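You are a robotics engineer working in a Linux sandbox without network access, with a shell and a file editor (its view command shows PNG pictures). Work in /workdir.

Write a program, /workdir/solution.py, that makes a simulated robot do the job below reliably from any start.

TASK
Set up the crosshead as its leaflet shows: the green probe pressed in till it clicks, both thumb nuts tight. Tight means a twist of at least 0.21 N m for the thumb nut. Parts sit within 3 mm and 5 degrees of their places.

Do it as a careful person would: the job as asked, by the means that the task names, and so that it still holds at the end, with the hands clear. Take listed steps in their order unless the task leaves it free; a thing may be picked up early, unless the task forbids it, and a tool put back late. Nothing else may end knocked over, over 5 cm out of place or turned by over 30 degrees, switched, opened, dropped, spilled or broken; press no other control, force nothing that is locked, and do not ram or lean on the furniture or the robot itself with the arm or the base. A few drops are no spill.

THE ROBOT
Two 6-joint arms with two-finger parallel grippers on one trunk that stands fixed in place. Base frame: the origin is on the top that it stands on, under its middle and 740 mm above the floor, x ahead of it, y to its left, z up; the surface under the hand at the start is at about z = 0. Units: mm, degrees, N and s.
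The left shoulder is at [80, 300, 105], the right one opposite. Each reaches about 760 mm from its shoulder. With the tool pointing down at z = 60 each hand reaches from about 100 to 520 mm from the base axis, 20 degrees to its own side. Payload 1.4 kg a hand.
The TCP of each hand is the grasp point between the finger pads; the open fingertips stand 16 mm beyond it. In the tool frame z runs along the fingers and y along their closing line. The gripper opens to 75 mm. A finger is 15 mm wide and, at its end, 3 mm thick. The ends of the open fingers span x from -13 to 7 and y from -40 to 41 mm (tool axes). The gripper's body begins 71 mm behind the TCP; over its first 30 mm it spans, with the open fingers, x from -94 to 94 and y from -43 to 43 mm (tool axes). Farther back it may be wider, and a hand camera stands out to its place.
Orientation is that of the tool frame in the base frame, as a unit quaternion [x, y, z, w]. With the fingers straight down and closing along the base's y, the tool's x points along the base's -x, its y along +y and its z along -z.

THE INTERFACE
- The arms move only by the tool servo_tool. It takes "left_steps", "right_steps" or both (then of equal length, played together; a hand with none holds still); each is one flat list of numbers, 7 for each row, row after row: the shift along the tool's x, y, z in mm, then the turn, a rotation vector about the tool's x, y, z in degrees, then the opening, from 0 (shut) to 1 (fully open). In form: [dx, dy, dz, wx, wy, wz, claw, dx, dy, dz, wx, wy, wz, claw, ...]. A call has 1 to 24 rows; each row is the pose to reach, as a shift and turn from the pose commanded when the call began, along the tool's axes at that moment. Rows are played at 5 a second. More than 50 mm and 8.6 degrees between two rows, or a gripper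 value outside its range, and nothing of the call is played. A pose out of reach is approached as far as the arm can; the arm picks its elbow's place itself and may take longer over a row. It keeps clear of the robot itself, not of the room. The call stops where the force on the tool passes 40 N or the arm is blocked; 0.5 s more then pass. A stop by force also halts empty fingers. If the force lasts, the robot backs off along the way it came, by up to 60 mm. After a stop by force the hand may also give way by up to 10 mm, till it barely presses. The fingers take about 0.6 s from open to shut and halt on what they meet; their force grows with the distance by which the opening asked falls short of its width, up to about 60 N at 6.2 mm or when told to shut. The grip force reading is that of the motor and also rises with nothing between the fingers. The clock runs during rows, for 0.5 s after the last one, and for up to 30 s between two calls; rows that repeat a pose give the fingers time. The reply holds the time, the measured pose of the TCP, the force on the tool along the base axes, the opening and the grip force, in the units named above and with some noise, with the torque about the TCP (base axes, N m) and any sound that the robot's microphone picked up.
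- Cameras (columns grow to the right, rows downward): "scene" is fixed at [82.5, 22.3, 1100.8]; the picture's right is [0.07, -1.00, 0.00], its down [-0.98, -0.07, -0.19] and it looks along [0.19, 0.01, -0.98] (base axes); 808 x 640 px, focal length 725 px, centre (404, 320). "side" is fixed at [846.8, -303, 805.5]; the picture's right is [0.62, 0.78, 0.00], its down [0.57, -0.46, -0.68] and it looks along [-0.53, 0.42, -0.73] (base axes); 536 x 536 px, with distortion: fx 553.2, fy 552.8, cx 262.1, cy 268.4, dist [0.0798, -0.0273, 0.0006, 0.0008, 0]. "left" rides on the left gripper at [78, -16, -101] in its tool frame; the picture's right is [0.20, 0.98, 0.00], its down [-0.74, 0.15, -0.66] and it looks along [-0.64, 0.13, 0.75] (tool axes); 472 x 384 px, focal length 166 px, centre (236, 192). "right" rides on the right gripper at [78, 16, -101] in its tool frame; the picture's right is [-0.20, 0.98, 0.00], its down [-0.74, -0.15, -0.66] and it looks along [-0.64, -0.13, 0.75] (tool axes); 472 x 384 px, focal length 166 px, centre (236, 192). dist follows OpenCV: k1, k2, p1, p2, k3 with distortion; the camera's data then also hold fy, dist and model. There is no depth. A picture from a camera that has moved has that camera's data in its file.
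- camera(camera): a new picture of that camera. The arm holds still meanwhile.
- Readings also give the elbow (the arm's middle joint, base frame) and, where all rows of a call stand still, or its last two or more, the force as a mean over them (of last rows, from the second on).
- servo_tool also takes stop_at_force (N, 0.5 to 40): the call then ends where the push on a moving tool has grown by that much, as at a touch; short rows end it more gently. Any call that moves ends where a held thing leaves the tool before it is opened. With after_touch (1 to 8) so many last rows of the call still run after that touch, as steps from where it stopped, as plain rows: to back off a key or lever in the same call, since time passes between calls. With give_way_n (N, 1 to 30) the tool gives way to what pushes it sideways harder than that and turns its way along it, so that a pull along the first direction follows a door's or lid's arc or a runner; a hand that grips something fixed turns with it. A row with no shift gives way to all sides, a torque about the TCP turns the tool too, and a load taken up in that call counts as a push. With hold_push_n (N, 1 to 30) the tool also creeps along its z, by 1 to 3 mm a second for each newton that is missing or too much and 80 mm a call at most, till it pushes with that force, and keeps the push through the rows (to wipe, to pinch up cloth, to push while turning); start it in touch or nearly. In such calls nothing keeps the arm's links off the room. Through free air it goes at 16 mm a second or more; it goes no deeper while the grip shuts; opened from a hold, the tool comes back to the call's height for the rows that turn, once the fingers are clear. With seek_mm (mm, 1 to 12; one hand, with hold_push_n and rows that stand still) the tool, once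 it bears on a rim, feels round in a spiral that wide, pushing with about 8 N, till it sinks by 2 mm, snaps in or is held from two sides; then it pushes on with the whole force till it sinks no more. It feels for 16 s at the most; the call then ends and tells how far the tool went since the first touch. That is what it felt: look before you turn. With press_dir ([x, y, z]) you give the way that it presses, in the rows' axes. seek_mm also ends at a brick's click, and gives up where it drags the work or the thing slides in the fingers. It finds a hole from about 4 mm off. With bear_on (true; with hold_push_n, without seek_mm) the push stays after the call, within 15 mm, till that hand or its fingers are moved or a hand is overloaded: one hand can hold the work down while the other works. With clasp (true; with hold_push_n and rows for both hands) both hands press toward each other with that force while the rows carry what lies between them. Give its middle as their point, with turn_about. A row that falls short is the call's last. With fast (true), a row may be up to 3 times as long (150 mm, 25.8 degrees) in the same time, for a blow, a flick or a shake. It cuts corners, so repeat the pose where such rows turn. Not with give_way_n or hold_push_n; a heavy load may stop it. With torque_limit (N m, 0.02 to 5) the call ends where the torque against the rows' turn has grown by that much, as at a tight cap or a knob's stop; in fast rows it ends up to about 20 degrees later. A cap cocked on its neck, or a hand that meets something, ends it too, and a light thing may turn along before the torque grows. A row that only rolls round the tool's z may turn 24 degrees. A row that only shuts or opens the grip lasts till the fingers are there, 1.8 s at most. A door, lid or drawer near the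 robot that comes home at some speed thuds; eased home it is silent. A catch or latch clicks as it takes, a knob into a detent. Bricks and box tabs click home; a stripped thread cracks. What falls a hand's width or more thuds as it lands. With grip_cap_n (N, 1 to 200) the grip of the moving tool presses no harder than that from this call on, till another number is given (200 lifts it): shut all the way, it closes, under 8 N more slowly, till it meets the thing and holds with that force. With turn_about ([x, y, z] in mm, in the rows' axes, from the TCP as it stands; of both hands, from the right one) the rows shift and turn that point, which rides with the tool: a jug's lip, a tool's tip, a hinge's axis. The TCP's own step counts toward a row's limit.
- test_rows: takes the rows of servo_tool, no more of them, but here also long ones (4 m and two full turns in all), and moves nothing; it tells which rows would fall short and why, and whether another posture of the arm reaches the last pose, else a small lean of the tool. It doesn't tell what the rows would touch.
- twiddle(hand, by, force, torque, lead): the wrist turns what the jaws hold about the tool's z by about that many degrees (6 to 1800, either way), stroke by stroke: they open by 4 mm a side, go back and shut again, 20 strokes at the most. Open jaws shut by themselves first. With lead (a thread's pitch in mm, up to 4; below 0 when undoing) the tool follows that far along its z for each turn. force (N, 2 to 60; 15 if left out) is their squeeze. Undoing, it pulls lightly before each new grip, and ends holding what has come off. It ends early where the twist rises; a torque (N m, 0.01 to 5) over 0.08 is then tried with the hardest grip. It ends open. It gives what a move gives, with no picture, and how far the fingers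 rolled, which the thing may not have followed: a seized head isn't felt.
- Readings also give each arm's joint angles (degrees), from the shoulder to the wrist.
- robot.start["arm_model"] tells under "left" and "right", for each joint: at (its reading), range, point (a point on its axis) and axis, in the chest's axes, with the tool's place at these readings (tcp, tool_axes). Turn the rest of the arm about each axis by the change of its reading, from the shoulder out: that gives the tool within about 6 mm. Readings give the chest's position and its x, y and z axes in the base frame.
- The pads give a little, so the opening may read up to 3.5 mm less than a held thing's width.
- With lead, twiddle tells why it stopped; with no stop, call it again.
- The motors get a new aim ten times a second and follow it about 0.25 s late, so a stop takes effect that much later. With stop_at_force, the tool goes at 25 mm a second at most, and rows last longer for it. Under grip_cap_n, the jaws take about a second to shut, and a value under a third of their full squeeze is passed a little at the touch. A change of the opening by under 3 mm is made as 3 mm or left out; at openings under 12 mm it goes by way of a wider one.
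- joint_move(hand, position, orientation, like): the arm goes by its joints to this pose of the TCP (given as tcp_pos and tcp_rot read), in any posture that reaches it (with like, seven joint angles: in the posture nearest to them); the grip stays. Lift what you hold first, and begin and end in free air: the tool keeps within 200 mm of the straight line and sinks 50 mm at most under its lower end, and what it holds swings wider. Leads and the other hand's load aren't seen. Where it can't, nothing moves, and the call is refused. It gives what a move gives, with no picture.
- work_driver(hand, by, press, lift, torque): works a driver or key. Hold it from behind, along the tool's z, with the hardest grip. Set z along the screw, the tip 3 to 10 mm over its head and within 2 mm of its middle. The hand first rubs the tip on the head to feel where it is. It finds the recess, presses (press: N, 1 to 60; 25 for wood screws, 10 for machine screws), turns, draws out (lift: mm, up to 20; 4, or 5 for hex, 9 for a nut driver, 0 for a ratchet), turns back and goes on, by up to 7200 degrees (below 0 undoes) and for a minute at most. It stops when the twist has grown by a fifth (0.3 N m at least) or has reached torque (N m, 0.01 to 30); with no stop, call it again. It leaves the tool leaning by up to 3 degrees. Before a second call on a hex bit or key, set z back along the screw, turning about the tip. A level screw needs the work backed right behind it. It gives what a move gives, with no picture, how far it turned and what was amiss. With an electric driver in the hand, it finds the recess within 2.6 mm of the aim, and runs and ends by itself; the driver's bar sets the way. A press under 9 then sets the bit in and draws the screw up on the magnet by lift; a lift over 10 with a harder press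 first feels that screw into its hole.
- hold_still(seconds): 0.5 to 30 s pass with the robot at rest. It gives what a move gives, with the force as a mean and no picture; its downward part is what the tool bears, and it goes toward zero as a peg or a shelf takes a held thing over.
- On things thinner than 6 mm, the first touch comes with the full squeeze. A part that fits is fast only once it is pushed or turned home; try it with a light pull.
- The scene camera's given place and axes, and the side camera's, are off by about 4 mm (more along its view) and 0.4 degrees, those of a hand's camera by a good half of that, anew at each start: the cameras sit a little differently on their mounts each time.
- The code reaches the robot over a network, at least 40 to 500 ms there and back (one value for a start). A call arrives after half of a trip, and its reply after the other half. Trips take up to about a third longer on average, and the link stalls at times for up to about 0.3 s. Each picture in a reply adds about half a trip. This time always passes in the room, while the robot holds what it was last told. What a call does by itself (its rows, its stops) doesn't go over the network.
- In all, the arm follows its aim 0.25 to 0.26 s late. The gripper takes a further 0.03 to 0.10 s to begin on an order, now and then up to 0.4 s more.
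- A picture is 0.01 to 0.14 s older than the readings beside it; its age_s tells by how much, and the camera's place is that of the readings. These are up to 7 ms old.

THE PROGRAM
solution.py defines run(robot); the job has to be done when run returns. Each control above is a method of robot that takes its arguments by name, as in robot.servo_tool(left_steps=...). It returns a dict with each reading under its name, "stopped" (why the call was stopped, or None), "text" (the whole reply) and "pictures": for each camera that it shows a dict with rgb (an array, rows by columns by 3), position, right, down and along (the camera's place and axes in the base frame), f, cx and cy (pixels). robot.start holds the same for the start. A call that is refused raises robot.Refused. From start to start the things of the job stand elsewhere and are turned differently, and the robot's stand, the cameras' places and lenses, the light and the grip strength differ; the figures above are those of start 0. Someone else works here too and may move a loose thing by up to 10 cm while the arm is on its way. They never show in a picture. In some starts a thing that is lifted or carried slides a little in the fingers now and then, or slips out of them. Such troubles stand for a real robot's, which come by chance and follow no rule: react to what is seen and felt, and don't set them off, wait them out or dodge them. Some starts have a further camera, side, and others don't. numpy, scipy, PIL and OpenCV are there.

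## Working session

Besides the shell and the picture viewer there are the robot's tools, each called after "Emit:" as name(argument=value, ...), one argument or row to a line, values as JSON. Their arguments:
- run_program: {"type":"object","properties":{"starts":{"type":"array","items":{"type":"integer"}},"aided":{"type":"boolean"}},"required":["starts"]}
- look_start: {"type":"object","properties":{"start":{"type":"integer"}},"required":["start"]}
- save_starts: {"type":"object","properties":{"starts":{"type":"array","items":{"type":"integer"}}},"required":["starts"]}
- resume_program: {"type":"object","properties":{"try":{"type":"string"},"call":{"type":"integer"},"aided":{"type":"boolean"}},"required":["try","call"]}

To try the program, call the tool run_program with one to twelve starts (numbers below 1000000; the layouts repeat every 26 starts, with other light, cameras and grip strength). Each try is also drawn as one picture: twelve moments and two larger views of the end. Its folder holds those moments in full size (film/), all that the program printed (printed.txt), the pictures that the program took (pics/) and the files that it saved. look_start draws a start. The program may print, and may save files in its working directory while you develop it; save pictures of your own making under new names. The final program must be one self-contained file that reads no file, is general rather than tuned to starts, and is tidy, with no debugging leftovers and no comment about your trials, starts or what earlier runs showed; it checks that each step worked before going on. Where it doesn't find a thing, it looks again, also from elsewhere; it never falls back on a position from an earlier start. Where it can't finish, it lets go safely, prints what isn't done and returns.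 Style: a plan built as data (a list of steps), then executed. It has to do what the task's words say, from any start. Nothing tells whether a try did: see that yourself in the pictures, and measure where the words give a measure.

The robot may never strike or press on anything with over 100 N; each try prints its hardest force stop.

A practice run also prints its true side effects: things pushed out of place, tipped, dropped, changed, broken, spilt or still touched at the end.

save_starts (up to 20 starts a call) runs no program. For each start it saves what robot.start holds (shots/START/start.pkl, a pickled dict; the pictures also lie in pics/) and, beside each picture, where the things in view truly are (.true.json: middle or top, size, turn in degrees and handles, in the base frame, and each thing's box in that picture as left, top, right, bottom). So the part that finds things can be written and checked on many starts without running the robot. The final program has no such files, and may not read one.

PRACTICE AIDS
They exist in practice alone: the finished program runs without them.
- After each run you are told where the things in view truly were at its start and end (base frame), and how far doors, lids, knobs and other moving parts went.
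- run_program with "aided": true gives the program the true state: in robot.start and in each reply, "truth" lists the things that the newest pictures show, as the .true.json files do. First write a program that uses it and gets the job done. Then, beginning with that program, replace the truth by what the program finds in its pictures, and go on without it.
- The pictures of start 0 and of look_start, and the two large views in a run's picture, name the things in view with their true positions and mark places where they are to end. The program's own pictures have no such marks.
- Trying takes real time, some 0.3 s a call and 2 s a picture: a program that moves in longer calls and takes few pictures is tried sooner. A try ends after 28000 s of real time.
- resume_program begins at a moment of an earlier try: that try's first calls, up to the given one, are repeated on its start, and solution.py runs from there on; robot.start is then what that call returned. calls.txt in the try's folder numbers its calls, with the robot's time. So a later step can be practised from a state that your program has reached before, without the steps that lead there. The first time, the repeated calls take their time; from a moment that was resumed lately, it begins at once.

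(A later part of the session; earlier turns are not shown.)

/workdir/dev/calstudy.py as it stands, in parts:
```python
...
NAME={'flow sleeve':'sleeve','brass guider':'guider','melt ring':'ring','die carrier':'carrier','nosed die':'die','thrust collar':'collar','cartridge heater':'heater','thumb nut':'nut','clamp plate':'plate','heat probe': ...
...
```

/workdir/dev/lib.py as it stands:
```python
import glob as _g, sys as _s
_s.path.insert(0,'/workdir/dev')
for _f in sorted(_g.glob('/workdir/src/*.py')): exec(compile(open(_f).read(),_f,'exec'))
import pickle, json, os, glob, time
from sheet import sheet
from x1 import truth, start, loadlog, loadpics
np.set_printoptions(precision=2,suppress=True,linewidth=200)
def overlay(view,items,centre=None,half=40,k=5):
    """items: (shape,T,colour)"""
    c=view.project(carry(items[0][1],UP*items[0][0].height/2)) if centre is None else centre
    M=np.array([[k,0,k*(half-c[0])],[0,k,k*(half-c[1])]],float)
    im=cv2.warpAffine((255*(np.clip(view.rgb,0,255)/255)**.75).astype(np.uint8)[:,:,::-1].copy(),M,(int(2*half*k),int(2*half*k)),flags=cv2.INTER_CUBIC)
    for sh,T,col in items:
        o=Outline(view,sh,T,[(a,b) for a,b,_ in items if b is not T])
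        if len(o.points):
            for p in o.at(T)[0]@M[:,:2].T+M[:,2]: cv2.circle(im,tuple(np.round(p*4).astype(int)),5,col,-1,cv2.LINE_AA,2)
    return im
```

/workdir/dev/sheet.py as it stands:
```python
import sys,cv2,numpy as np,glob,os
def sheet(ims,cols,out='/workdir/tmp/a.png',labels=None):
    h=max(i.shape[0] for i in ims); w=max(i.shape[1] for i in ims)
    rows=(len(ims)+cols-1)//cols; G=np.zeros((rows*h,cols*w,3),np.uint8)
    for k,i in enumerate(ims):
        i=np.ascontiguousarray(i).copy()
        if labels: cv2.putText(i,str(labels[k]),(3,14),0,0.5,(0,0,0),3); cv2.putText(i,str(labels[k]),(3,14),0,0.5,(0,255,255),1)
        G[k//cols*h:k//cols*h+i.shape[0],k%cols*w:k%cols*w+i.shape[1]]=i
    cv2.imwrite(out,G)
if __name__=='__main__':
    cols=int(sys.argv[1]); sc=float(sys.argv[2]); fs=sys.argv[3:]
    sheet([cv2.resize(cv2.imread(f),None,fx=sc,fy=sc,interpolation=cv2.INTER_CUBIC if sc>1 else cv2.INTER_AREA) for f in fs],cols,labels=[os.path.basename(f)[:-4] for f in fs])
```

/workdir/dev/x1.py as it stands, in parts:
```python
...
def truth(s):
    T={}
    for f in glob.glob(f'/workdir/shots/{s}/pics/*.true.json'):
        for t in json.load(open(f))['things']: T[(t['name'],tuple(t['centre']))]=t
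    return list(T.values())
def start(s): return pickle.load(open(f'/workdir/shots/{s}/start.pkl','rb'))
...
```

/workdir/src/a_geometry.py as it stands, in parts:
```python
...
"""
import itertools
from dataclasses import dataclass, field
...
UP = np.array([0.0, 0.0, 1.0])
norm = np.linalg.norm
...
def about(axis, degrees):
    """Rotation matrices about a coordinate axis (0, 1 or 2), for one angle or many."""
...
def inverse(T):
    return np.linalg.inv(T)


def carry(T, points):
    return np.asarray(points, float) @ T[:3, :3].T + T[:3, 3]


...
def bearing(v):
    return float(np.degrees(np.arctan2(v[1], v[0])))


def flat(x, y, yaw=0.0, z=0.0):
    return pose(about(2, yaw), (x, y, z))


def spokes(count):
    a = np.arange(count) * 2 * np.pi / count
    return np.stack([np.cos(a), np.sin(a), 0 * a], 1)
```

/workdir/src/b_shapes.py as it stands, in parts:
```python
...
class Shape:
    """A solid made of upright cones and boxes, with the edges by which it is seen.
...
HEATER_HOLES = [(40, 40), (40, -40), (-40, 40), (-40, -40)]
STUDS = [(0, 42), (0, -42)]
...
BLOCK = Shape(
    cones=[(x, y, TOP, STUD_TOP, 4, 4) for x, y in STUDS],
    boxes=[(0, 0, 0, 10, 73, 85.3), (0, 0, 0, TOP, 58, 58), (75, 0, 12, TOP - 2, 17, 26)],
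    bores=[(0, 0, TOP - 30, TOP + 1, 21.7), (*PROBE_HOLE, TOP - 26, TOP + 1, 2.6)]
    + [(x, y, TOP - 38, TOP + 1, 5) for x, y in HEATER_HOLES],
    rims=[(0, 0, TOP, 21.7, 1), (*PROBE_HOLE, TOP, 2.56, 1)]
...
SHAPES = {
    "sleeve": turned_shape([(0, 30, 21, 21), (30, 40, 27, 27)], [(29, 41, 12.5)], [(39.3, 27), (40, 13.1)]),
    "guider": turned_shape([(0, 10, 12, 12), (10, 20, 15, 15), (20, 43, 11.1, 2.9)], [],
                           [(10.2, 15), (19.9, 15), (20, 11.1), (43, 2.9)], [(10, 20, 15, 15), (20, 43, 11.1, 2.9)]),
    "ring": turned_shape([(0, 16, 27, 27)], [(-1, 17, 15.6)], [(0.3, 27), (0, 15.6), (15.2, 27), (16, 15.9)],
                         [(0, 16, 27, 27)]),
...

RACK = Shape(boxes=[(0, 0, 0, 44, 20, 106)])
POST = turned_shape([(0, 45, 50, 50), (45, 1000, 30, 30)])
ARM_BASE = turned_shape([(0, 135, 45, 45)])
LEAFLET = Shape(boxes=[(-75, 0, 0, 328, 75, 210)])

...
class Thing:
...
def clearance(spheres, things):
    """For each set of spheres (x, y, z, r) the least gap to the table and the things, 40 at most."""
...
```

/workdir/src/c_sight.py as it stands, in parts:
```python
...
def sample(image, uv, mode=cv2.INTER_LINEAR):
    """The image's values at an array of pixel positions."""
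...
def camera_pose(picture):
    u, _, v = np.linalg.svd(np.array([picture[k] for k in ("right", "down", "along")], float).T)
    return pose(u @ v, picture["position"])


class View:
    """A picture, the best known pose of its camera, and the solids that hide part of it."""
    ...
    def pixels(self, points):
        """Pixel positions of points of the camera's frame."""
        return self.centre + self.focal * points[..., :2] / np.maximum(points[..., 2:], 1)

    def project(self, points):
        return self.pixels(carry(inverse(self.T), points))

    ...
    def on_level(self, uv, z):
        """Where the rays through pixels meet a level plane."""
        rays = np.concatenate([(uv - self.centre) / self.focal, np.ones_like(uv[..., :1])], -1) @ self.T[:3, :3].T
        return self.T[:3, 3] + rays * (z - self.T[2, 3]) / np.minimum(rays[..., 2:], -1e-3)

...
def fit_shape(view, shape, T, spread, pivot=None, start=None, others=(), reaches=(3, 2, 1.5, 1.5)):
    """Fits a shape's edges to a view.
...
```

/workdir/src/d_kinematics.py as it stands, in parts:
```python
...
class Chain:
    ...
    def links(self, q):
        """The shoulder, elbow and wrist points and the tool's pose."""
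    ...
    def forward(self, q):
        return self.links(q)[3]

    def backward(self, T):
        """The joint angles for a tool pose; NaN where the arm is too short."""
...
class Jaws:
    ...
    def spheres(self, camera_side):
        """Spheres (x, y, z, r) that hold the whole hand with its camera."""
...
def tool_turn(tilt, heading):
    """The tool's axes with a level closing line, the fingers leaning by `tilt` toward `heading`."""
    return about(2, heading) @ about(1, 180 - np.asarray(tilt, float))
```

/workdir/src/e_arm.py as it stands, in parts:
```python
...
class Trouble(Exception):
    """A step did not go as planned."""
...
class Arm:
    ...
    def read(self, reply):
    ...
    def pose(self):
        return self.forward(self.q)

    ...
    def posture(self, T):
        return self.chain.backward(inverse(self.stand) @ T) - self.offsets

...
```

View /workdir/tmp/a.png

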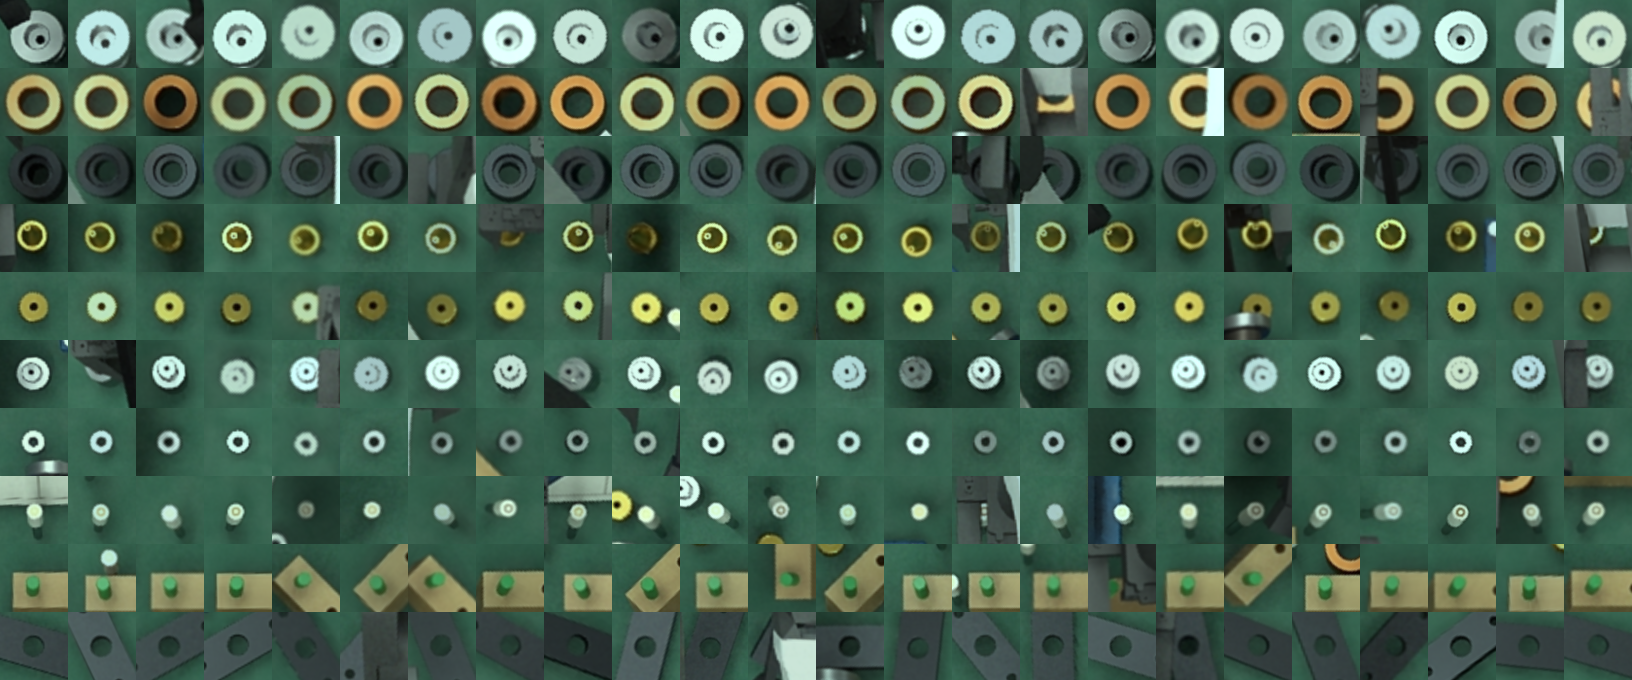

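```bash
cd /workdir; cat > src/f_survey.py <<'E'
# ---------------------------------------------------------------- finding things by their colours

TABLE_COLOUR = np.array([0.66, 1.0, 0.83], np.float32)
STANDING, LYING = np.eye(4), pose(about(1, 84.5), (-29, 0, 4.6))
LEANING = pose(about(1, 36))


def ramp(x, low, high):
    return np.clip((x - low) / (high - low), 0, 1)


def colour_maps(view, covered=()):
    """How much each pixel looks like each material; spheres in `covered` blank out the arms."""
    r, g, b = np.moveaxis(view.rgb, -1, 0)
    table = (g > 1.25 * r) & (g > 1.05 * b) & (g < 2 * r)
    typical = np.median(view.rgb[table], 0) if table.any() else 100 * TABLE_COLOUR
    r, g, b = np.moveaxis(view.rgb / typical * TABLE_COLOUR + 0.02, -1, 0)
    grey = (r + g + b) / 3
    solid, warm, blue = ramp(r / g, 0.74, 0.86), ramp(b / r, 0.9, 0.76), ramp(b / g, 1.15, 1.35)
    green = ramp(b / g, 0.74, 0.64) * ramp(r / g, 0.72, 0.6)
    plain = solid * (1 - warm) * (1 - blue)
    brightest = cv2.dilate(grey, np.ones((7, 7)))
    maps = {"solid": solid, "warm": warm * solid, "blue": blue, "green": green,
            "table": (1 - solid) * (1 - blue) * (1 - green),
            "steel": plain * ramp(grey, 0.6, 0.85), "black": plain * ramp(grey, 1.15, 0.9),
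            "white": solid * ramp(b / r, 0.6, 0.72) * ramp(grey, 0.9, 1.2),
            "hole": ramp(grey / brightest, 0.85, 0.6), "shade": ramp(grey / brightest, 0.9, 0.75),
            "face": ramp(grey / brightest, 0.55, 0.75)}
    seen = np.ones(grey.shape, np.float32)
    for x, y, z, radius in covered:
        point = carry(inverse(view.T), (x, y, z))
        if point[2] > radius:
            cv2.circle(seen, np.round(view.pixels(point)).astype(int), int(radius * view.focal[0] / point[2]), 0, -1)
    seen[[0, -1]] = seen[:, [0, -1]] = 0
    return {name: (m * seen + 0.5 * (1 - seen) * (name == "table")).astype(np.float32) for name, m in maps.items()}


def circles(z, *radii):
    return np.vstack([r * spokes(12) + z * UP for r in radii])


def lattice(xs, ys, zs):
    return np.array(list(itertools.product(xs, ys, zs)), float)


def border(z, a, b):
    return np.vstack([lattice((-a, a), np.linspace(-b, b, 5), [z]), lattice(np.linspace(-a, a, 5), (-b, b), [z])])


@dataclass
class Look:
    """How a thing looks when it rests in one way: zones of (material, points, share expected)."""

    kind: str
    zones: list
    rest: np.ndarray = field(default_factory=lambda: STANDING)
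    yaws: tuple = (0,)
    stride: float = 1.2


LOOKS = [
    Look("sleeve", [("steel", circles(40, 17, 24), 1), ("table", circles(40, 32), 0.7), ("hole", circles(30, 1), 0.7)]),
    Look("guider", [("warm", circles(20, 7, 13), 0.9), ("table", circles(20, 20), 0.7), ("face", circles(20, 13), 0.9),
                    ("shade", circles(28, 5), 0.8)]),
    Look("ring", [("warm", circles(16, 18.5, 24), 1), ("table", circles(16, 32), 0.7), ("table", circles(8, 6), 0.8)]),
    Look("carrier", [("black", circles(22, 19, 24), 1), ("table", circles(14, 35), 0.9), ("hole", circles(8, 5), 0.3)]),
    Look("die", [("steel", circles(17, 13), 0.9), ("steel", circles(26, 5), 0.9), ("table", circles(17, 21), 0.8)]),
    Look("heater", [("white", circles(58, 1, 5.5), 1), ("face", circles(58, 1), 1), ("table", circles(58, 12.5), 0.7)]),
    Look("probe", [("green", circles(46, 1, 4), 1), ("warm", circles(22, 13), 0.6)], flat(0, 0, 0, 22)),
    Look("plate", [("black", lattice((-53, -30, -18, 18, 30, 53), (-15, 15), [10]), 1), ("table", border(5, 64, 28), 0.9),
                   ("table", circles(5, 4), 0.8)], yaws=range(0, 180, 6), stride=3),
    Look("collar", [("steel", circles(9, 7.7), 0.9), ("hole", circles(9, 1), 1), ("table", circles(9, 15), 0.8)]),
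    Look("nut", [("warm", circles(14, 7, 12), 1), ("face", circles(14, 7, 11), 1), ("hole", circles(14, 1), 1),
                 ("table", circles(14, 20), 0.7)]),
    Look("heater", [("white", lattice([-4], (-4, 4), (41, 47, 54)), 1), ("solid", lattice([-4], [0], (4, 12, 20, 28)), 0.8),
                    ("table", lattice([0], (-9.5, 9.5), (2, 12, 22)), 0.9), ("table", lattice([0], (-13, 13), (42, 54)), 0.9),
                    ("table", lattice([0], (-3, 3), (-6, 65)), 0.9)], LYING, range(0, 360, 8), 2),
]
BLOCK_LOOK = Look("block", [("steel", lattice((-52, -27, 27, 52), (-52, -25, 25, 52), [TOP]), 1), ("blue", border(10, 67, 79), 0.5),
                            ("table", border(10, 100, 94), 0.8), ("face", border(TOP, 54, 54), 1)], yaws=range(0, 180, 5), stride=4)
RACK_LOOK = Look("rack", [("warm", lattice((-12, 12), np.linspace(-98, 98, 8), [44]), 1), ("table", border(30, 34, 116), 0.8)],
                 yaws=range(0, 180, 4), stride=5)
LEAFLET_LOOK = Look("leaflet", [("white", lattice([0], np.linspace(-200, 200, 9), (8, 50)), 0.8),
                                ("table", lattice([0], np.linspace(-200, 200, 9), (-10, -25)), 0.9),
                                ("table", lattice([0], (-235, -222, 222, 235), (5, 20, 35)), 0.9),
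                                ("white", lattice([0], np.linspace(-200, 200, 5), (100, 160, 220)), 0.3)],
                    LEANING, range(0, 360, 3), 8)


def likeness(view, maps, look, places, yaw):
    """Of many places on the table, those where a thing of this look may stand, with their scores."""
    scores, eye = np.ones(len(places)), inverse(view.T)
    for material, points, share in look.zones:
        local = carry(flat(0, 0, yaw) @ look.rest, points) @ eye[:3, :3].T
        value = sample(maps[material], view.pixels(carry(eye, places)[:, None] + local)).mean(1) / share
        scores = scores * (np.minimum(value, 1) + 0.1 * value) / 1.1
        places, scores = places[scores > 0.25], scores[scores > 0.25]
        if not len(places):
            break
    return places, scores


def spot(view, maps, look, count=8):
    """The best places for a look, as (score, pose), best first."""
    material, points, _ = look.zones[0]
    anchor = carry(look.rest, points[0])
    rows, columns = np.nonzero(maps[material] > 0.5)
    hits = view.on_level(np.c_[columns, rows].astype(float), anchor[2])
    hits = hits[(np.abs(hits[:, 0] - 350) < 550) & (np.abs(hits[:, 1]) < 1100)]
    cells = np.round(hits[:, :2] / look.stride) @ (1, 1j)
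    hits = hits[np.unique(cells, return_index=True)[1]]
    hits = hits[near_table(view, maps, hits, look)]
    found = []
    for yaw in look.yaws if len(hits) else ():
        places, scores = likeness(view, maps, look, hits - about(2, yaw) @ anchor, yaw)
        found += [(score, place, yaw) for score, place in zip(scores, places)]
    best = []
    for score, place, yaw in sorted(found, key=lambda f: -f[0]):
        T = flat(place[0], place[1], yaw) @ look.rest
        if all(norm(T[:2, 3] - other[:2, 3]) > 15 for _, other in best):
            best.append((score, T))
        if len(best) == count:
            break
    return best


def near_table(view, maps, points, look):
    """Which points show close enough to the table's colour to be the rim of a thing."""
    away = cv2.distanceTransform((maps["table"] < 0.9).astype(np.uint8), cv2.DIST_L2, 3)
    return sample(away, view.project(points)) * norm(points - view.T[:3, 3], axis=1) / view.focal[0] < 15 + 8 * look.stride
E
cd dev; cat > t5.py <<'E'
from lib import *
from calstudy import NAME
import sys
def covered(S):
    out=[]
    for h in ('left','right'):
        class R: start=S
        a=Arm(R,h); out.append(a.spheres(a.q,75)); sh,el,wr,_=a.chain.links(a.q); out.append([(*(sh+u*(el-sh)),48) for u in np.linspace(0,1,6)])
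    return np.vstack(out)
stat={}
for s in map(int,sys.argv[1:]):
    S=start(s); P=S['pictures']['scene']; v=View(P,camera_pose(P)); t0=time.time(); maps=colour_maps(v,covered(S)); tr=[t for t in truth(s) if t['name'] in NAME]
    msg=[]
    for look in LOOKS:
        for sc,T in spot(v,maps,look):
            c=carry(T,SHAPES[look.kind].middle); d=[norm(c[:2]-t['centre'][:2]) for t in tr]; t=tr[int(np.argmin(d))]
            k=NAME[t['name']] if min(d)<22 else 'none'; stat.setdefault((look.kind+('' if look.rest is not LYING else '_L'),k),[]).append((round(sc,2),s))
    t1=time.time()
    o=[]
    for look in (BLOCK_LOOK,RACK_LOOK,LEAFLET_LOOK):
        b=spot(v,maps,look,2); o.append(look.kind+' '+' '.join('%.2f(%d,%d,%d)'%(sc,T[0,3],T[1,3],bearing(T[:,0])) for sc,T in b[:1])+ (' next %.2f'%b[1][0] if len(b)>1 else ''))
    print(s,'%.1f %.1f'%(t1-t0,time.time()-t1),*o,sep=' | ')
for k in sorted(stat):
    a=sorted(stat[k]); print(k,len(a),' '.join('%.2f/%d'%x for x in (a[:6] if k[0]==k[1] else a[::-1][:5])), 'med %.2f'%a[len(a)//2][0])
E
OMP_NUM_THREADS=1 python t5.py $(seq 0 25)
```

```text
0 | 2.1 1.9 | block 1.00(324,121,0) next 0.56 | rack 1.02(472,-99,0) next 1.00 | leaflet 1.09(582,115,0) next 0.81
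1 | 1.8 1.6 | block 0.93(320,129,0) next 0.47 | rack 1.02(461,-93,4) next 1.00 | leaflet 0.81(577,163,-3) next 0.63
2 | 1.9 2.2 | block 0.77(321,121,0) next 0.44 | rack 1.02(467,-99,0) next 0.96 | leaflet 1.23(582,115,0) next 0.81
3 | 2.3 2.3 | block 1.00(317,76,0) next 0.47 | rack 1.02(457,-140,176) next 0.89 | leaflet 1.19(571,67,3) next 0.95
4 | 2.0 2.3 | block 0.27(326,-170,0) | rack 0.65(-44,310,0) next 0.61 | leaflet 1.21(575,-158,0) next 1.00
5 | 1.8 1.5 | block  | rack 1.02(280,-39,136) next 1.00 | leaflet 1.18(517,40,-45) next 1.03
6 | 1.9 1.8 | block  | rack 1.00(616,-234,44) next 0.85 | leaflet 1.23(562,-27,42) next 0.86
7 | 1.6 1.3 | block  | rack 1.01(247,-34,128) next 0.92 | leaflet 1.23(485,29,-45) next 0.98
8 | 1.8 1.7 | block  | rack 1.01(463,8,0) next 0.94 | leaflet 0.90(566,191,0) next 0.73
9 | 2.1 1.9 | block 0.75(339,129,0) next 0.58 | rack 1.01(479,-89,4) next 0.95 | leaflet 0.86(591,195,-3) next 0.63
10 | 1.5 1.1 | block  | rack 0.62(297,-668,44) next 0.56 | leaflet 1.21(537,13,44) next 1.08
11 | 1.9 1.5 | block 0.70(326,-172,90) next 0.46 | rack 0.86(489,-393,176) next 0.75 | leaflet 1.02(592,-145,0) next 0.95
12 | 1.7 1.6 | block 0.72(316,225,0) next 0.48 | rack 1.02(464,4,0) next 1.01 | leaflet 0.79(-51,476,-174) next 0.79
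13 | 1.4 1.1 | block 0.87(378,17,90) next 0.52 | rack 1.02(600,161,88) next 0.88 | leaflet 0.98(420,277,90) next 0.86
14 | 1.9 1.7 | block 0.83(348,-172,45) next 0.57 | rack 0.83(586,-204,48) next 0.81 | leaflet 1.21(498,52,44) next 1.06
15 | 2.1 1.9 | block 0.83(317,133,0) next 0.46 | rack 1.02(462,-84,4) next 0.99 | leaflet 1.05(581,147,0) next 0.90
16 | 1.9 2.3 | block 0.92(325,129,0) next 0.47 | rack 1.02(467,-90,0) next 1.01 | leaflet 0.93(590,203,0) next 0.71
17 | 1.9 1.9 | block 0.51(317,217,0) next 0.39 | rack 1.02(460,0,4) next 1.00 | leaflet 0.75(566,259,0) next 0.66
18 | 1.7 1.2 | block 1.01(317,-185,0) next 0.57 | rack 0.58(-71,-482,0) next 0.57 | leaflet 0.78(575,-59,0) next 0.73
19 | 2.1 2.3 | block 0.43(324,221,0) | rack 1.01(468,4,176) next 0.91 | leaflet 0.79(-42,644,-174) next 0.76
20 | 2.0 1.4 | block 0.98(350,-176,45) next 0.51 | rack 1.01(605,-227,48) next 1.01 | leaflet 1.24(466,-36,44) next 0.99
21 | 1.6 1.4 | block 0.93(321,-170,0) next 0.50 | rack 1.02(466,-389,4) next 1.01 | leaflet 1.23(590,-196,0) next 1.08
22 | 1.8 1.6 | block 0.83(333,125,0) next 0.49 | rack 1.01(474,-95,0) next 0.88 | leaflet 0.99(597,115,0) next 0.68
23 | 1.7 1.4 | block  | rack 1.01(474,0,0) next 0.97 | leaflet 0.89(559,251,9) next 0.76
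24 | 2.3 2.2 | block 0.63(313,220,0) | rack 1.01(453,4,0) next 1.01 | leaflet 0.73(-54,596,-177) next 0.72
25 | 1.7 1.5 | block  | rack 1.01(449,12,0) next 0.94 | leaflet 0.92(574,313,0) next 0.92
('carrier', 'carrier') 30 0.39/14 0.39/23 0.41/17 0.43/6 0.44/11 0.44/20 med 0.80
('carrier', 'none') 147 0.83/24 0.82/18 0.80/15 0.79/16 0.79/13 med 0.46
('carrier', 'plate') 30 0.66/24 0.64/15 0.64/14 0.63/19 0.63/16 med 0.54
('carrier', 'sleeve') 1 0.49/9 med 0.49
('collar', 'carrier') 4 0.52/14 0.48/10 0.47/3 0.46/10 med 0.48
('collar', 'collar') 47 0.74/9 0.79/25 0.93/9 1.02/19 1.03/0 1.03/0 med 1.03
('collar', 'die') 19 0.66/25 0.60/16 0.58/21 0.58/3 0.55/16 med 0.51
('collar', 'heater') 43 0.85/24 0.83/1 0.75/2 0.69/21 0.69/13 med 0.52
('collar', 'none') 93 0.83/10 0.75/9 0.68/10 0.59/17 0.58/1 med 0.50
('collar', 'sleeve') 2 0.47/23 0.44/20 med 0.47
('die', 'die') 22 0.70/25 0.94/5 0.99/23 1.03/4 1.03/7 1.03/22 med 1.04
('die', 'heater') 2 0.64/1 0.62/7 med 0.64
('die', 'none') 178 0.80/20 0.80/0 0.79/22 0.79/2 0.77/7 med 0.64
('die', 'nut') 1 0.78/15 med 0.78
('die', 'sleeve') 5 0.66/22 0.64/0 0.63/17 0.60/8 0.59/13 med 0.63
('guider', 'guider') 28 0.38/21 0.39/1 0.40/21 0.42/1 0.44/2 0.46/9 med 1.04
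('guider', 'none') 102 0.69/14 0.61/25 0.58/7 0.57/16 0.57/10 med 0.42
('guider', 'nut') 53 0.62/23 0.59/6 0.54/10 0.54/7 0.53/22 med 0.45
('guider', 'probe') 25 0.68/23 0.65/8 0.61/2 0.57/20 0.55/9 med 0.49
('heater', 'collar') 6 0.80/20 0.76/22 0.76/6 0.75/1 0.72/17 med 0.76
('heater', 'die') 1 0.77/25 med 0.77
('heater', 'heater') 96 0.79/10 0.79/18 0.85/14 0.89/9 0.92/1 0.94/13 med 1.01
('heater', 'none') 105 1.01/18 1.00/6 0.97/2 0.97/2 0.96/12 med 0.82
('heater_L', 'collar') 5 0.70/19 0.62/19 0.61/19 0.40/19 0.38/17 med 0.61
('heater_L', 'die') 60 0.42/10 0.40/19 0.40/18 0.40/18 0.39/13 med 0.33
('heater_L', 'heater') 20 1.05/18 0.48/25 0.43/25 0.43/1 0.42/23 med 0.39
('heater_L', 'none') 87 0.54/8 0.51/16 0.47/1 0.46/8 0.45/19 med 0.36
('heater_L', 'nut') 4 0.56/9 0.46/9 0.35/4 0.32/15 med 0.46
('heater_L', 'probe') 2 0.30/12 0.28/2 med 0.30
('heater_L', 'sleeve') 30 0.50/24 0.47/0 0.42/17 0.42/16 0.41/24 med 0.36
('nut', 'guider') 19 0.54/4 0.50/25 0.49/23 0.46/18 0.45/13 med 0.43
('nut', 'none') 74 0.56/25 0.56/7 0.55/16 0.55/9 0.54/17 med 0.38
('nut', 'nut') 76 0.28/4 0.29/4 0.31/2 0.32/2 0.32/16 0.32/16 med 1.03
('nut', 'probe') 29 0.64/3 0.63/22 0.63/0 0.61/17 0.61/6 med 0.53
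('nut', 'ring') 10 0.52/10 0.47/21 0.45/3 0.42/21 0.39/10 med 0.39
('plate', 'carrier') 2 0.46/25 0.46/9 med 0.46
('plate', 'collar') 1 0.56/15 med 0.56
('plate', 'none') 180 0.73/9 0.71/18 0.66/7 0.64/18 0.64/15 med 0.51
('plate', 'plate') 25 0.51/15 0.51/22 0.59/17 0.84/12 0.87/1 0.89/16 med 1.03
('probe', 'probe') 23 0.76/9 0.77/2 0.84/12 0.85/15 0.85/16 0.86/6 med 1.00
('ring', 'heater') 1 0.32/11 med 0.32
('ring', 'none') 193 0.49/14 0.45/10 0.43/25 0.42/13 0.42/0 med 0.37
('ring', 'probe') 3 0.40/22 0.40/9 0.35/6 med 0.40
('ring', 'ring') 11 0.38/9 0.39/7 0.39/9 0.55/12 0.93/18 0.94/9 med 0.94
('sleeve', 'carrier') 14 0.79/14 0.75/20 0.75/11 0.74/8 0.74/3 med 0.71
('sleeve', 'die') 1 0.49/5 med 0.49
('sleeve', 'heater') 6 0.59/1 0.58/15 0.54/25 0.54/8 0.51/13 med 0.54
('sleeve', 'none') 136 0.87/11 0.80/24 0.80/19 0.79/16 0.79/9 med 0.58
('sleeve', 'plate') 11 0.80/9 0.77/16 0.71/21 0.71/3 0.70/9 med 0.69
('sleeve', 'sleeve') 40 0.53/20 0.54/13 0.54/24 0.56/7 0.56/8 0.57/16 med 1.04
```

```bash
cd /workdir; python - <<'E'
p='src/f_survey.py'; s=open(p).read()
s=s.replace('''"steel": plain * ramp(grey, 0.6, 0.85), "black": plain * ramp(grey, 1.15, 0.9),''','''"steel": plain * ramp(grey, 0.6, 0.9), "black": solid * (1 - warm) * ramp(grey, 1.5, 1.2), "cold": 1 - warm * ramp(grey, 0.5, 1),''')
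s=s.replace('''("table", circles(8, 6), 0.8)]),''','''("cold", circles(16, 4, 11), 0.8)]),''')
s=s.replace('''("table", circles(14, 35), 0.9), ("hole", circles(8, 5), 0.3)]),''','''("table", circles(14, 35), 0.9), ("shade", circles(22, 14), 0.4)]),''')
s=s.replace('''("white", lattice([0], np.linspace(-200, 200, 5), (100, 160, 220)), 0.3)],''','''("hole", lattice([0], np.linspace(-190, 190, 20), np.linspace(20, 160, 8)), 0.12)],''')
open(p,'w').write(s)
p='src/b_shapes.py'; s=open(p).read()
s=s.replace('RACK = Shape(boxes=[(0, 0, 0, 44, 20, 106)])','RACK = Shape(boxes=[(0, 0, 0, 44, 20, 108)])')
open(p,'w').write(s)
E
cd dev; python - <<'E'
s=open('t5.py').read()
s=s.replace("""        for sc,T in spot(v,maps,look):
""","""        for sc,T in spot(v,maps,look,7):
            if sc<.45: continue
            f=fit_shape(v,SHAPES[look.kind],T,np.array([3,3,0,0,0,5 if len(look.yaws)>1 else 0]),pivot=pose(p=T[:3,3])); ag=f.agreement; sc0=sc; sc=sc*min(1,ag/.7)**.5
""").replace("(round(sc,2),s)","(round(sc,2),s,ag)").replace("'%.2f/%d'%x","'%.2f/%d(%.1f)'%x").replace("print(s,'%.1f","if o[2][8:12]<'1.1': print(s,'%.1f").replace("a=sorted(stat[k]); print","a=sorted(stat[k])\n    if a[-1][0]>.6: print")
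s=s.replace("k=NAME[t['name']] if min(d)<22 else 'none'","k=NAME[t['name']] if min(d)<22 else 'none'\n            if k==look.kind and k in done and any(norm(c-x)<40 for x in done[k]): continue\n            done.setdefault(k,[]).append(c) if k==look.kind else 0").replace("msg=[]","done={}")
open('t5.py','w').write(s)
E
OMP_NUM_THREADS=1 python t5.py $(seq 0 25)
```

```text
0 | 2.5 1.9 | block 1.00(324,121,0) next 0.56 | rack 1.02(472,-99,0) next 1.00 | leaflet 1.00(582,115,0) next 0.79
1 | 2.4 1.5 | block 0.93(320,129,0) next 0.47 | rack 1.02(461,-93,4) next 1.00 | leaflet 0.78(573,171,0) next 0.74
3 | 2.8 2.6 | block 1.00(317,76,0) next 0.47 | rack 1.02(457,-140,176) next 0.89 | leaflet 1.04(581,67,0) next 0.91
8 | 2.1 1.6 | block  | rack 1.01(463,8,0) next 0.94 | leaflet 0.82(566,191,0) next 0.60
9 | 2.1 1.7 | block 0.75(339,129,0) next 0.58 | rack 1.01(479,-89,4) next 0.95 | leaflet 0.85(591,195,-3) next 0.62
11 | 2.4 1.7 | block 0.70(326,-172,90) next 0.46 | rack 0.86(489,-393,176) next 0.75 | leaflet 0.93(592,-145,0) next 0.87
12 | 2.3 1.8 | block 0.71(316,225,0) next 0.48 | rack 1.02(464,4,0) next 1.01 | leaflet 0.64(615,306,-23) next 0.58
13 | 1.7 0.9 | block 0.87(378,17,90) next 0.52 | rack 1.02(600,161,88) next 0.88 | leaflet 0.98(412,277,90) next 0.74
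15 | 2.7 2.0 | block 0.83(317,133,0) next 0.46 | rack 1.02(462,-84,4) next 0.99 | leaflet 0.92(581,147,0) next 0.79
16 | 2.4 2.3 | block 0.92(325,129,0) next 0.47 | rack 1.02(467,-90,0) next 1.01 | leaflet 0.89(590,203,0) next 0.64
17 | 2.5 1.9 | block 0.51(317,217,0) next 0.39 | rack 1.02(460,0,4) next 1.00 | leaflet 0.69(566,259,0) next 0.54
18 | 2.2 1.4 | block 1.01(317,-185,0) next 0.54 | rack 0.58(-71,-482,0) next 0.57 | leaflet 0.70(585,-59,-3) next 0.66
19 | 2.8 2.3 | block 0.43(324,221,0) | rack 1.01(468,4,176) next 0.91 | leaflet 0.66(560,282,-3) next 0.61
22 | 2.3 1.8 | block 0.83(333,125,0) next 0.49 | rack 1.01(474,-95,0) next 0.88 | leaflet 0.89(597,115,0) next 0.66
23 | 2.1 1.3 | block  | rack 1.01(474,0,0) next 0.97 | leaflet 0.78(559,251,9) next 0.65
24 | 2.6 2.2 | block 0.63(313,220,0) | rack 1.01(453,4,0) next 1.01 | leaflet 0.69(531,620,93) next 0.62
25 | 2.3 1.7 | block  | rack 1.01(449,12,0) next 0.94 | leaflet 0.84(575,298,0) next 0.82
('carrier', 'carrier') 18 0.70/24(0.8) 0.92/25(0.7) 1.02/2(0.8) 1.04/8(0.8) 1.05/14(0.8) 1.07/4(0.9) med 1.08
('carrier', 'none') 131 0.88/9(0.6) 0.76/9(0.8) 0.50/5(0.5) 0.48/25(0.4) 0.48/4(0.4) med 0.29
('collar', 'collar') 47 0.74/9(1.0) 0.79/25(1.0) 0.93/9(1.0) 1.02/6(1.0) 1.02/19(1.0) 1.03/0(1.0) med 1.03
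('collar', 'heater') 34 0.67/1(0.5) 0.64/24(0.4) 0.61/3(0.6) 0.60/24(0.5) 0.56/21(0.5) med 0.44
('die', 'die') 22 0.50/25(0.4) 0.94/5(0.8) 0.99/23(0.9) 1.03/4(0.9) 1.03/7(0.8) 1.03/22(0.9) med 1.04
('guider', 'guider') 20 0.67/8(0.9) 0.74/20(0.8) 0.77/6(0.9) 0.78/9(0.6) 0.86/0(0.8) 1.00/18(0.7) med 1.05
('heater', 'heater') 93 0.43/18(0.2) 0.70/9(0.4) 0.71/1(0.4) 0.73/13(0.4) 0.73/22(0.4) 0.82/0(0.5) med 1.01
('heater', 'none') 84 0.92/13(0.7) 0.86/6(0.5) 0.84/18(0.5) 0.84/12(0.5) 0.81/21(0.7) med 0.67
('nut', 'nut') 48 0.48/4(0.7) 0.67/18(0.6) 0.85/1(0.5) 0.85/3(0.5) 0.88/0(0.5) 0.89/21(0.5) med 1.01
('plate', 'plate') 24 0.59/17(0.8) 0.84/12(0.9) 0.94/10(0.8) 0.96/14(0.9) 1.02/6(1.0) 1.02/21(1.0) med 1.03
('probe', 'probe') 23 0.62/9(0.5) 0.63/2(0.5) 0.67/1(0.4) 0.69/15(0.5) 0.70/12(0.5) 0.70/16(0.5) med 0.88
('ring', 'ring') 21 0.32/6(0.3) 0.33/15(0.3) 0.48/19(0.6) 0.71/4(0.8) 0.72/2(0.8) 0.83/16(0.9) med 0.94
('sleeve', 'carrier') 12 0.72/11(0.8) 0.70/8(0.7) 0.68/20(0.6) 0.68/14(0.6) 0.64/3(0.6) med 0.56
('sleeve', 'none') 116 0.69/24(0.5) 0.68/11(0.4) 0.67/19(0.5) 0.62/24(0.5) 0.62/12(0.5) med 0.34
('sleeve', 'sleeve') 24 0.69/22(0.7) 0.91/23(0.9) 0.97/0(0.8) 1.00/9(0.9) 1.04/1(0.8) 1.04/4(0.8) med 1.07
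```

```bash
cd /workdir; cat > src/g_planning.py <<'E'
# ---------------------------------------------------------------- planning grasps and ways

TILTS, HEADINGS = np.arange(-10.0, 46.0, 5.0), np.arange(0.0, 360.0, 10.0)
GRIPS = {  # width between the pads, height of the fingertips over the part's foot
    "sleeve": (54, 32), "guider": (30, 12), "ring": (54, 3), "carrier": (54, 8), "die": (32, 10.5),
    "heater": (16, 40), "probe": (14, 27), "plate": (42, 2), "collar": (22, 2), "nut": (30, 5.5)}
CRUISE_FLOOR = 60.0


def grasp(kind, place, tilt, heading):
    """The tool's pose that holds an upright part standing at a place."""
    R = tool_turn(tilt, heading)
    height = GRIPS[kind][1] + 6.5 * np.abs(np.sin(np.radians(tilt)))
    return pose(R, place + np.asarray(height)[..., None] * UP - R @ (-1, 0, TIP))


def raised(T, height):
    return pose(p=height * UP) @ T


def rate(arm, poses, opening, rise, things):
    """What it costs to work at tool poses and come to them from above; infinite where it cannot be done."""
    q = arm.posture(np.array([raised(poses, h) for h in (0, min(12, rise), (12 + rise) / 2, rise)]))
    slack = arm.chain.slack(q).min(0)
    costs, able = np.full(slack.shape, np.inf), slack > 2
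    if able.any():
        q = q[:, able]
        gaps = clearance(arm.spheres(q, opening), things)
        cost = 25 / (slack[able] + 1) + np.maximum(11 - gaps[1:].min(0), 0) + (np.abs(q[0, :, 5]) + np.abs(q[0, :, 4] - 90)) / 90
        costs[able] = np.where(gaps.min(0) > 0, cost, np.inf)
    return costs


def grasp_costs(arm, kind, T, opening, rise, things):
    """For each tilt, the cost and the heading of the best grasp of an upright part at a pose."""
    headings = bearing(T[:, 0]) + np.array([0.0, 180.0]) if kind == "plate" else HEADINGS
    costs = rate(arm, grasp(kind, T[:3, 3], TILTS[:, None], headings), opening, rise, things)
    return costs.min(1), headings[costs.argmin(1)]


def cruise_postures(arm, ends):
    """Postures high over the table to pass through between two others."""
    found = []
    for q in ends:
        reach = norm((arm.chain.forward(q)[:3, 3] - arm.chain.base)[:2])
        for radius, height in itertools.product((reach, 0.5 * reach + 90, 170), (150, 220, 300)):
            R = tool_turn(np.array([0, 10, 20, 30, 45, 60]), 0)
            options = arm.chain.backward(pose(R, arm.chain.base * (1, 1, 0) + (radius, 0, height)))
            found += [(q[0], *o[1:5], q[5]) for o in options[arm.chain.slack(options) > 4][:1]]
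    return found


def route(arm, goal, things):
    """Postures that lead the arm and what it holds clear of the things to a goal."""
    nodes = np.array([arm.q, goal, *cruise_postures(arm, (arm.q, goal))])
    poses = arm.forward(nodes)
    load = None if arm.held is None else carry(arm.grip, arm.held.shape.hull)
    lengths = np.maximum(np.abs(nodes[:, None] - nodes).max(-1), norm(poses[:, None, :3, 3] - poses[:, :3, 3], axis=-1) / 4)
    at_ends = clearance(arm.spheres(nodes[:2], arm.opening, load), things)

    @functools.lru_cache(maxsize=None)
    def room(i, j):
        q = np.linspace(nodes[i], nodes[j], int(lengths[i, j] / 2.5) + 2)
        spheres, tool = arm.spheres(q, arm.opening, load), arm.forward(q)[:, None, :3, 3]
        away = norm(tool - poses[:2, :3, 3], axis=-1)
        aside = norm((tool - poses[:2, :3, 3])[..., :2], axis=-1).min(1)
        if ((spheres[..., 2] - spheres[..., 3]).min(1) < np.minimum(aside - 10, CRUISE_FLOOR)).any():
            return -1.0
        gaps = clearance(spheres, things)
        return np.where(gaps < (at_ends - 2 + away / 8).min(1), gaps, 40).min()

    ways = [(0, *via, 1) for count in range(3) for via in itertools.permutations(range(2, len(nodes)), count)]
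    ways.sort(key=lambda way: sum(lengths[leg] + 3 for leg in zip(way, way[1:])))
    for margin in (24, 14, 6):
        for way in ways:
            if all(room(*leg) > margin for leg in zip(way, way[1:])):
                return nodes[list(way[1:])]
    raise Trouble(f"no clear way for the {arm.side} arm")
E
sed -i 's/^import itertools/import functools\nimport itertools/' src/a_geometry.py
cat > dev/fake.py <<'E'
from lib import *
from calstudy import NAME
def world(s):
    """things from truth (leaflet from picture)"""
    S=start(s); tr=truth(s)
    pr=[t for t in tr if t['name']=='heat probe']
    pr=pr[0]; yaw=pr['yaw']+90; B=flat(*pr['centre'][:2],yaw)@flat(-145,130)
    things=[Thing('block',BLOCK,B),Thing('rack',RACK,B@flat(145,-218)),Thing('post',POST,np.eye(4)),Thing('base',ARM_BASE,flat(60,300)),Thing('base',ARM_BASE,flat(60,-300))]
    for t in tr:
        k=NAME.get(t['name'])
        if k: things.append(Thing(k,SHAPES[k],flat(*t['centre'][:2],t['yaw'],22 if k=='probe' else 0)))
    fn=f'/workdir/tmp/leaf{s}.pkl'
    if not os.path.exists(fn):
        P=S['pictures']['scene']; v=View(P,camera_pose(P)); c=[T for sc,T in spot(v,colour_maps(v),LEAFLET_LOOK,30) if abs((bearing(T[:,0])-yaw+180)%360-180)<5]
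        pickle.dump(c[0],open(fn,'wb'))
    things.append(Thing('leaflet',LEAFLET,pickle.load(open(fn,'rb'))))
    class R: start=S
    return things,[Arm(R,h) for h in('left','right')]
E
python - <<'E'
p='/workdir/src/b_shapes.py'; s=open(p).read()
s=s.replace("LEAFLET = Shape(boxes=[(-75, 0, 0, 328, 75, 210)])","LEAFLET = Shape(boxes=[(75, 0, 0, 328, 75, 210)])")
open(p,'w').write(s)
E
cat > dev/t6.py <<'E'
from fake import *
import sys
SEATS=[('sleeve',0,0,40,30),('guider',0,0,70,10),('ring',0,0,80,33),('carrier',0,0,91,22),('die',0,0,103,10)]+[('heater',x,y,33,37) for x,y in HEATER_HOLES]+[('probe',-42,0,48,22),('plate',0,0,118,32)]+[('collar',x,y,128,22) for x,y in STUDS]+[('nut',x,y,137,13) for x,y in STUDS]
for s in map(int,sys.argv[1:]):
    things,arms=world(s); B=things[0].T; t0=time.time(); out=[]
    for kind,x,y,z,depth in SEATS:
        cand=[t for t in things if t.kind==kind and not t.fitted]
        if not cand: out.append(kind[:3]+':-'); continue
        seat=B@flat(x,y,90,z); w=GRIPS[kind][0]; best=(np.inf,)
        put=[grasp_costs(a,kind,seat,w+8,depth+10,things)[0] for a in arms]; t=cand[0]; oth=[o for o in things if o is not t]
        take=[grasp_costs(a,kind,t.T,min(75,w+16),t.shape.height-GRIPS[kind][1]+12+(22 if kind=='probe' else 0),oth)[0] for a in arms]
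        c=np.array(put)+np.array(take)+np.abs(TILTS-10)/10; i,j=np.unravel_index(c.argmin(),c.shape); r=min(norm((t.place-a.chain.base)[:2]) for a in arms)
        out.append(kind[:3]+':'+('%s%d(%d)'%('LR'[i],TILTS[j],c.min()) if np.isfinite(c.min()) else ('RELAY' if np.isfinite(take).any() else 'FAR%d'%r)+('' if np.isfinite(put).any() else '!NOPUT')))
        t.T=seat; t.fitted=True
    print(s,'%.1f'%(time.time()-t0),*out)
E
cd dev; OMP_NUM_THREADS=1 python t6.py $(seq 0 25)
```

```text
0 4.1 sle:L10(2) gui:L10(3) rin:L10(2) car:L15(3) die:L10(3) hea:L45(14) hea:L5(4) hea:L30(4) hea:R30(4) pro:L40(5) pla:L20(5) col:L-10(9) col:R25(4) nut:L25(3) nut:L15(3)
1 4.1 sle:L15(3) gui:L10(3) rin:L10(3) car:L15(2) die:L15(3) hea:L45(13) hea:R45(14) hea:L40(5) hea:R30(4) pro:L40(5) pla:R35(6) col:L20(3) col:R25(4) nut:L15(3) nut:L20(3)
2 4.1 sle:L10(2) gui:L10(2) rin:L15(2) car:L10(3) die:L20(4) hea:L5(6) hea:L5(6) hea:L30(4) hea:L30(5) pro:L40(5) pla:L25(5) col:L15(3) col:R25(4) nut:L25(3) nut:L15(4)
3 4.1 sle:L15(3) gui:L10(2) rin:L10(2) car:L15(3) die:L15(3) hea:L45(12) hea:R45(8) hea:L30(4) hea:R30(5) pro:R40(6) pla:L35(5) col:L15(3) col:R20(3) nut:R30(5) nut:R25(3)
4 4.2 sle:R10(3) gui:L30(7) rin:R10(3) car:R15(3) die:R15(2) hea:R5(4) hea:R5(3) hea:R30(4) hea:R30(3) pro:R40(5) pla:R25(8) col:R15(3) col:R15(3) nut:R15(3) nut:R20(3)
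5 4.1 sle:L45(11) gui:L15(3) rin:L10(3) car:L10(2) die:L15(3) hea:L5(4) hea:R40(6) hea:L35(5) hea:L35(4) pro:L40(5) pla:L15(6) col:L15(2) col:L15(3) nut:L30(4) nut:L20(3)
6 3.6 sle:R10(2) gui:R15(3) rin:R20(3) car:L40(5) die:R15(3) hea:R5(5) hea:R10(7) hea:R40(5) hea:R35(4) pro:R45(6) pla:R20(7) col:R15(3) col:R25(4) nut:FAR709 nut:FAR669
7 4.1 sle:L45(11) gui:L15(3) rin:L10(3) car:L15(3) die:L15(2) hea:L5(4) hea:R40(5) hea:L40(5) hea:L35(4) pro:L40(5) pla:L15(6) col:L20(3) col:L15(3) nut:L15(3) nut:L20(3)
8 3.9 sle:L10(3) gui:L10(3) rin:L10(3) car:L15(3) die:L15(4) hea:L-10(11) hea:L5(3) hea:L30(3) hea:L30(4) pro:L40(5) pla:L20(10) col:L15(3) col:L10(4) nut:L15(2) nut:L15(4)
9 3.7 sle:L10(2) gui:L10(3) rin:L10(3) car:L10(3) die:L15(2) hea:L5(5) hea:R45(9) hea:R45(6) hea:L35(5) pro:L40(5) pla:L20(5) col:R40(5) col:R30(5) nut:L10(4) nut:L20(3)
10 3.9 sle:R10(2) gui:R15(3) rin:R10(4) car:R10(3) die:R15(3) hea:R5(5) hea:R5(6) hea:R35(4) hea:R45(6) pro:R45(6) pla:R20(6) col:R20(3) col:R20(3) nut:R25(4) nut:R20(3)
11 3.9 sle:L45(10) gui:R30(6) rin:R15(3) car:R15(3) die:R15(3) hea:R5(3) hea:R-10(10) hea:R30(4) hea:R30(3) pro:R40(5) pla:R20(6) col:R15(3) col:R30(6) nut:R15(3) nut:R15(2)Traceback (most recent call last):
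  File "/workdir/dev/t6.py", line 5, in <module>
    things,arms=world(s); B=things[0].T; t0=time.time(); out=[]
                ~~~~~^^^
  File "/workdir/dev/fake.py", line 15, in world
    pickle.dump(c[0],open(fn,'wb'))
                ~^^^
IndexError: list index out of range
```

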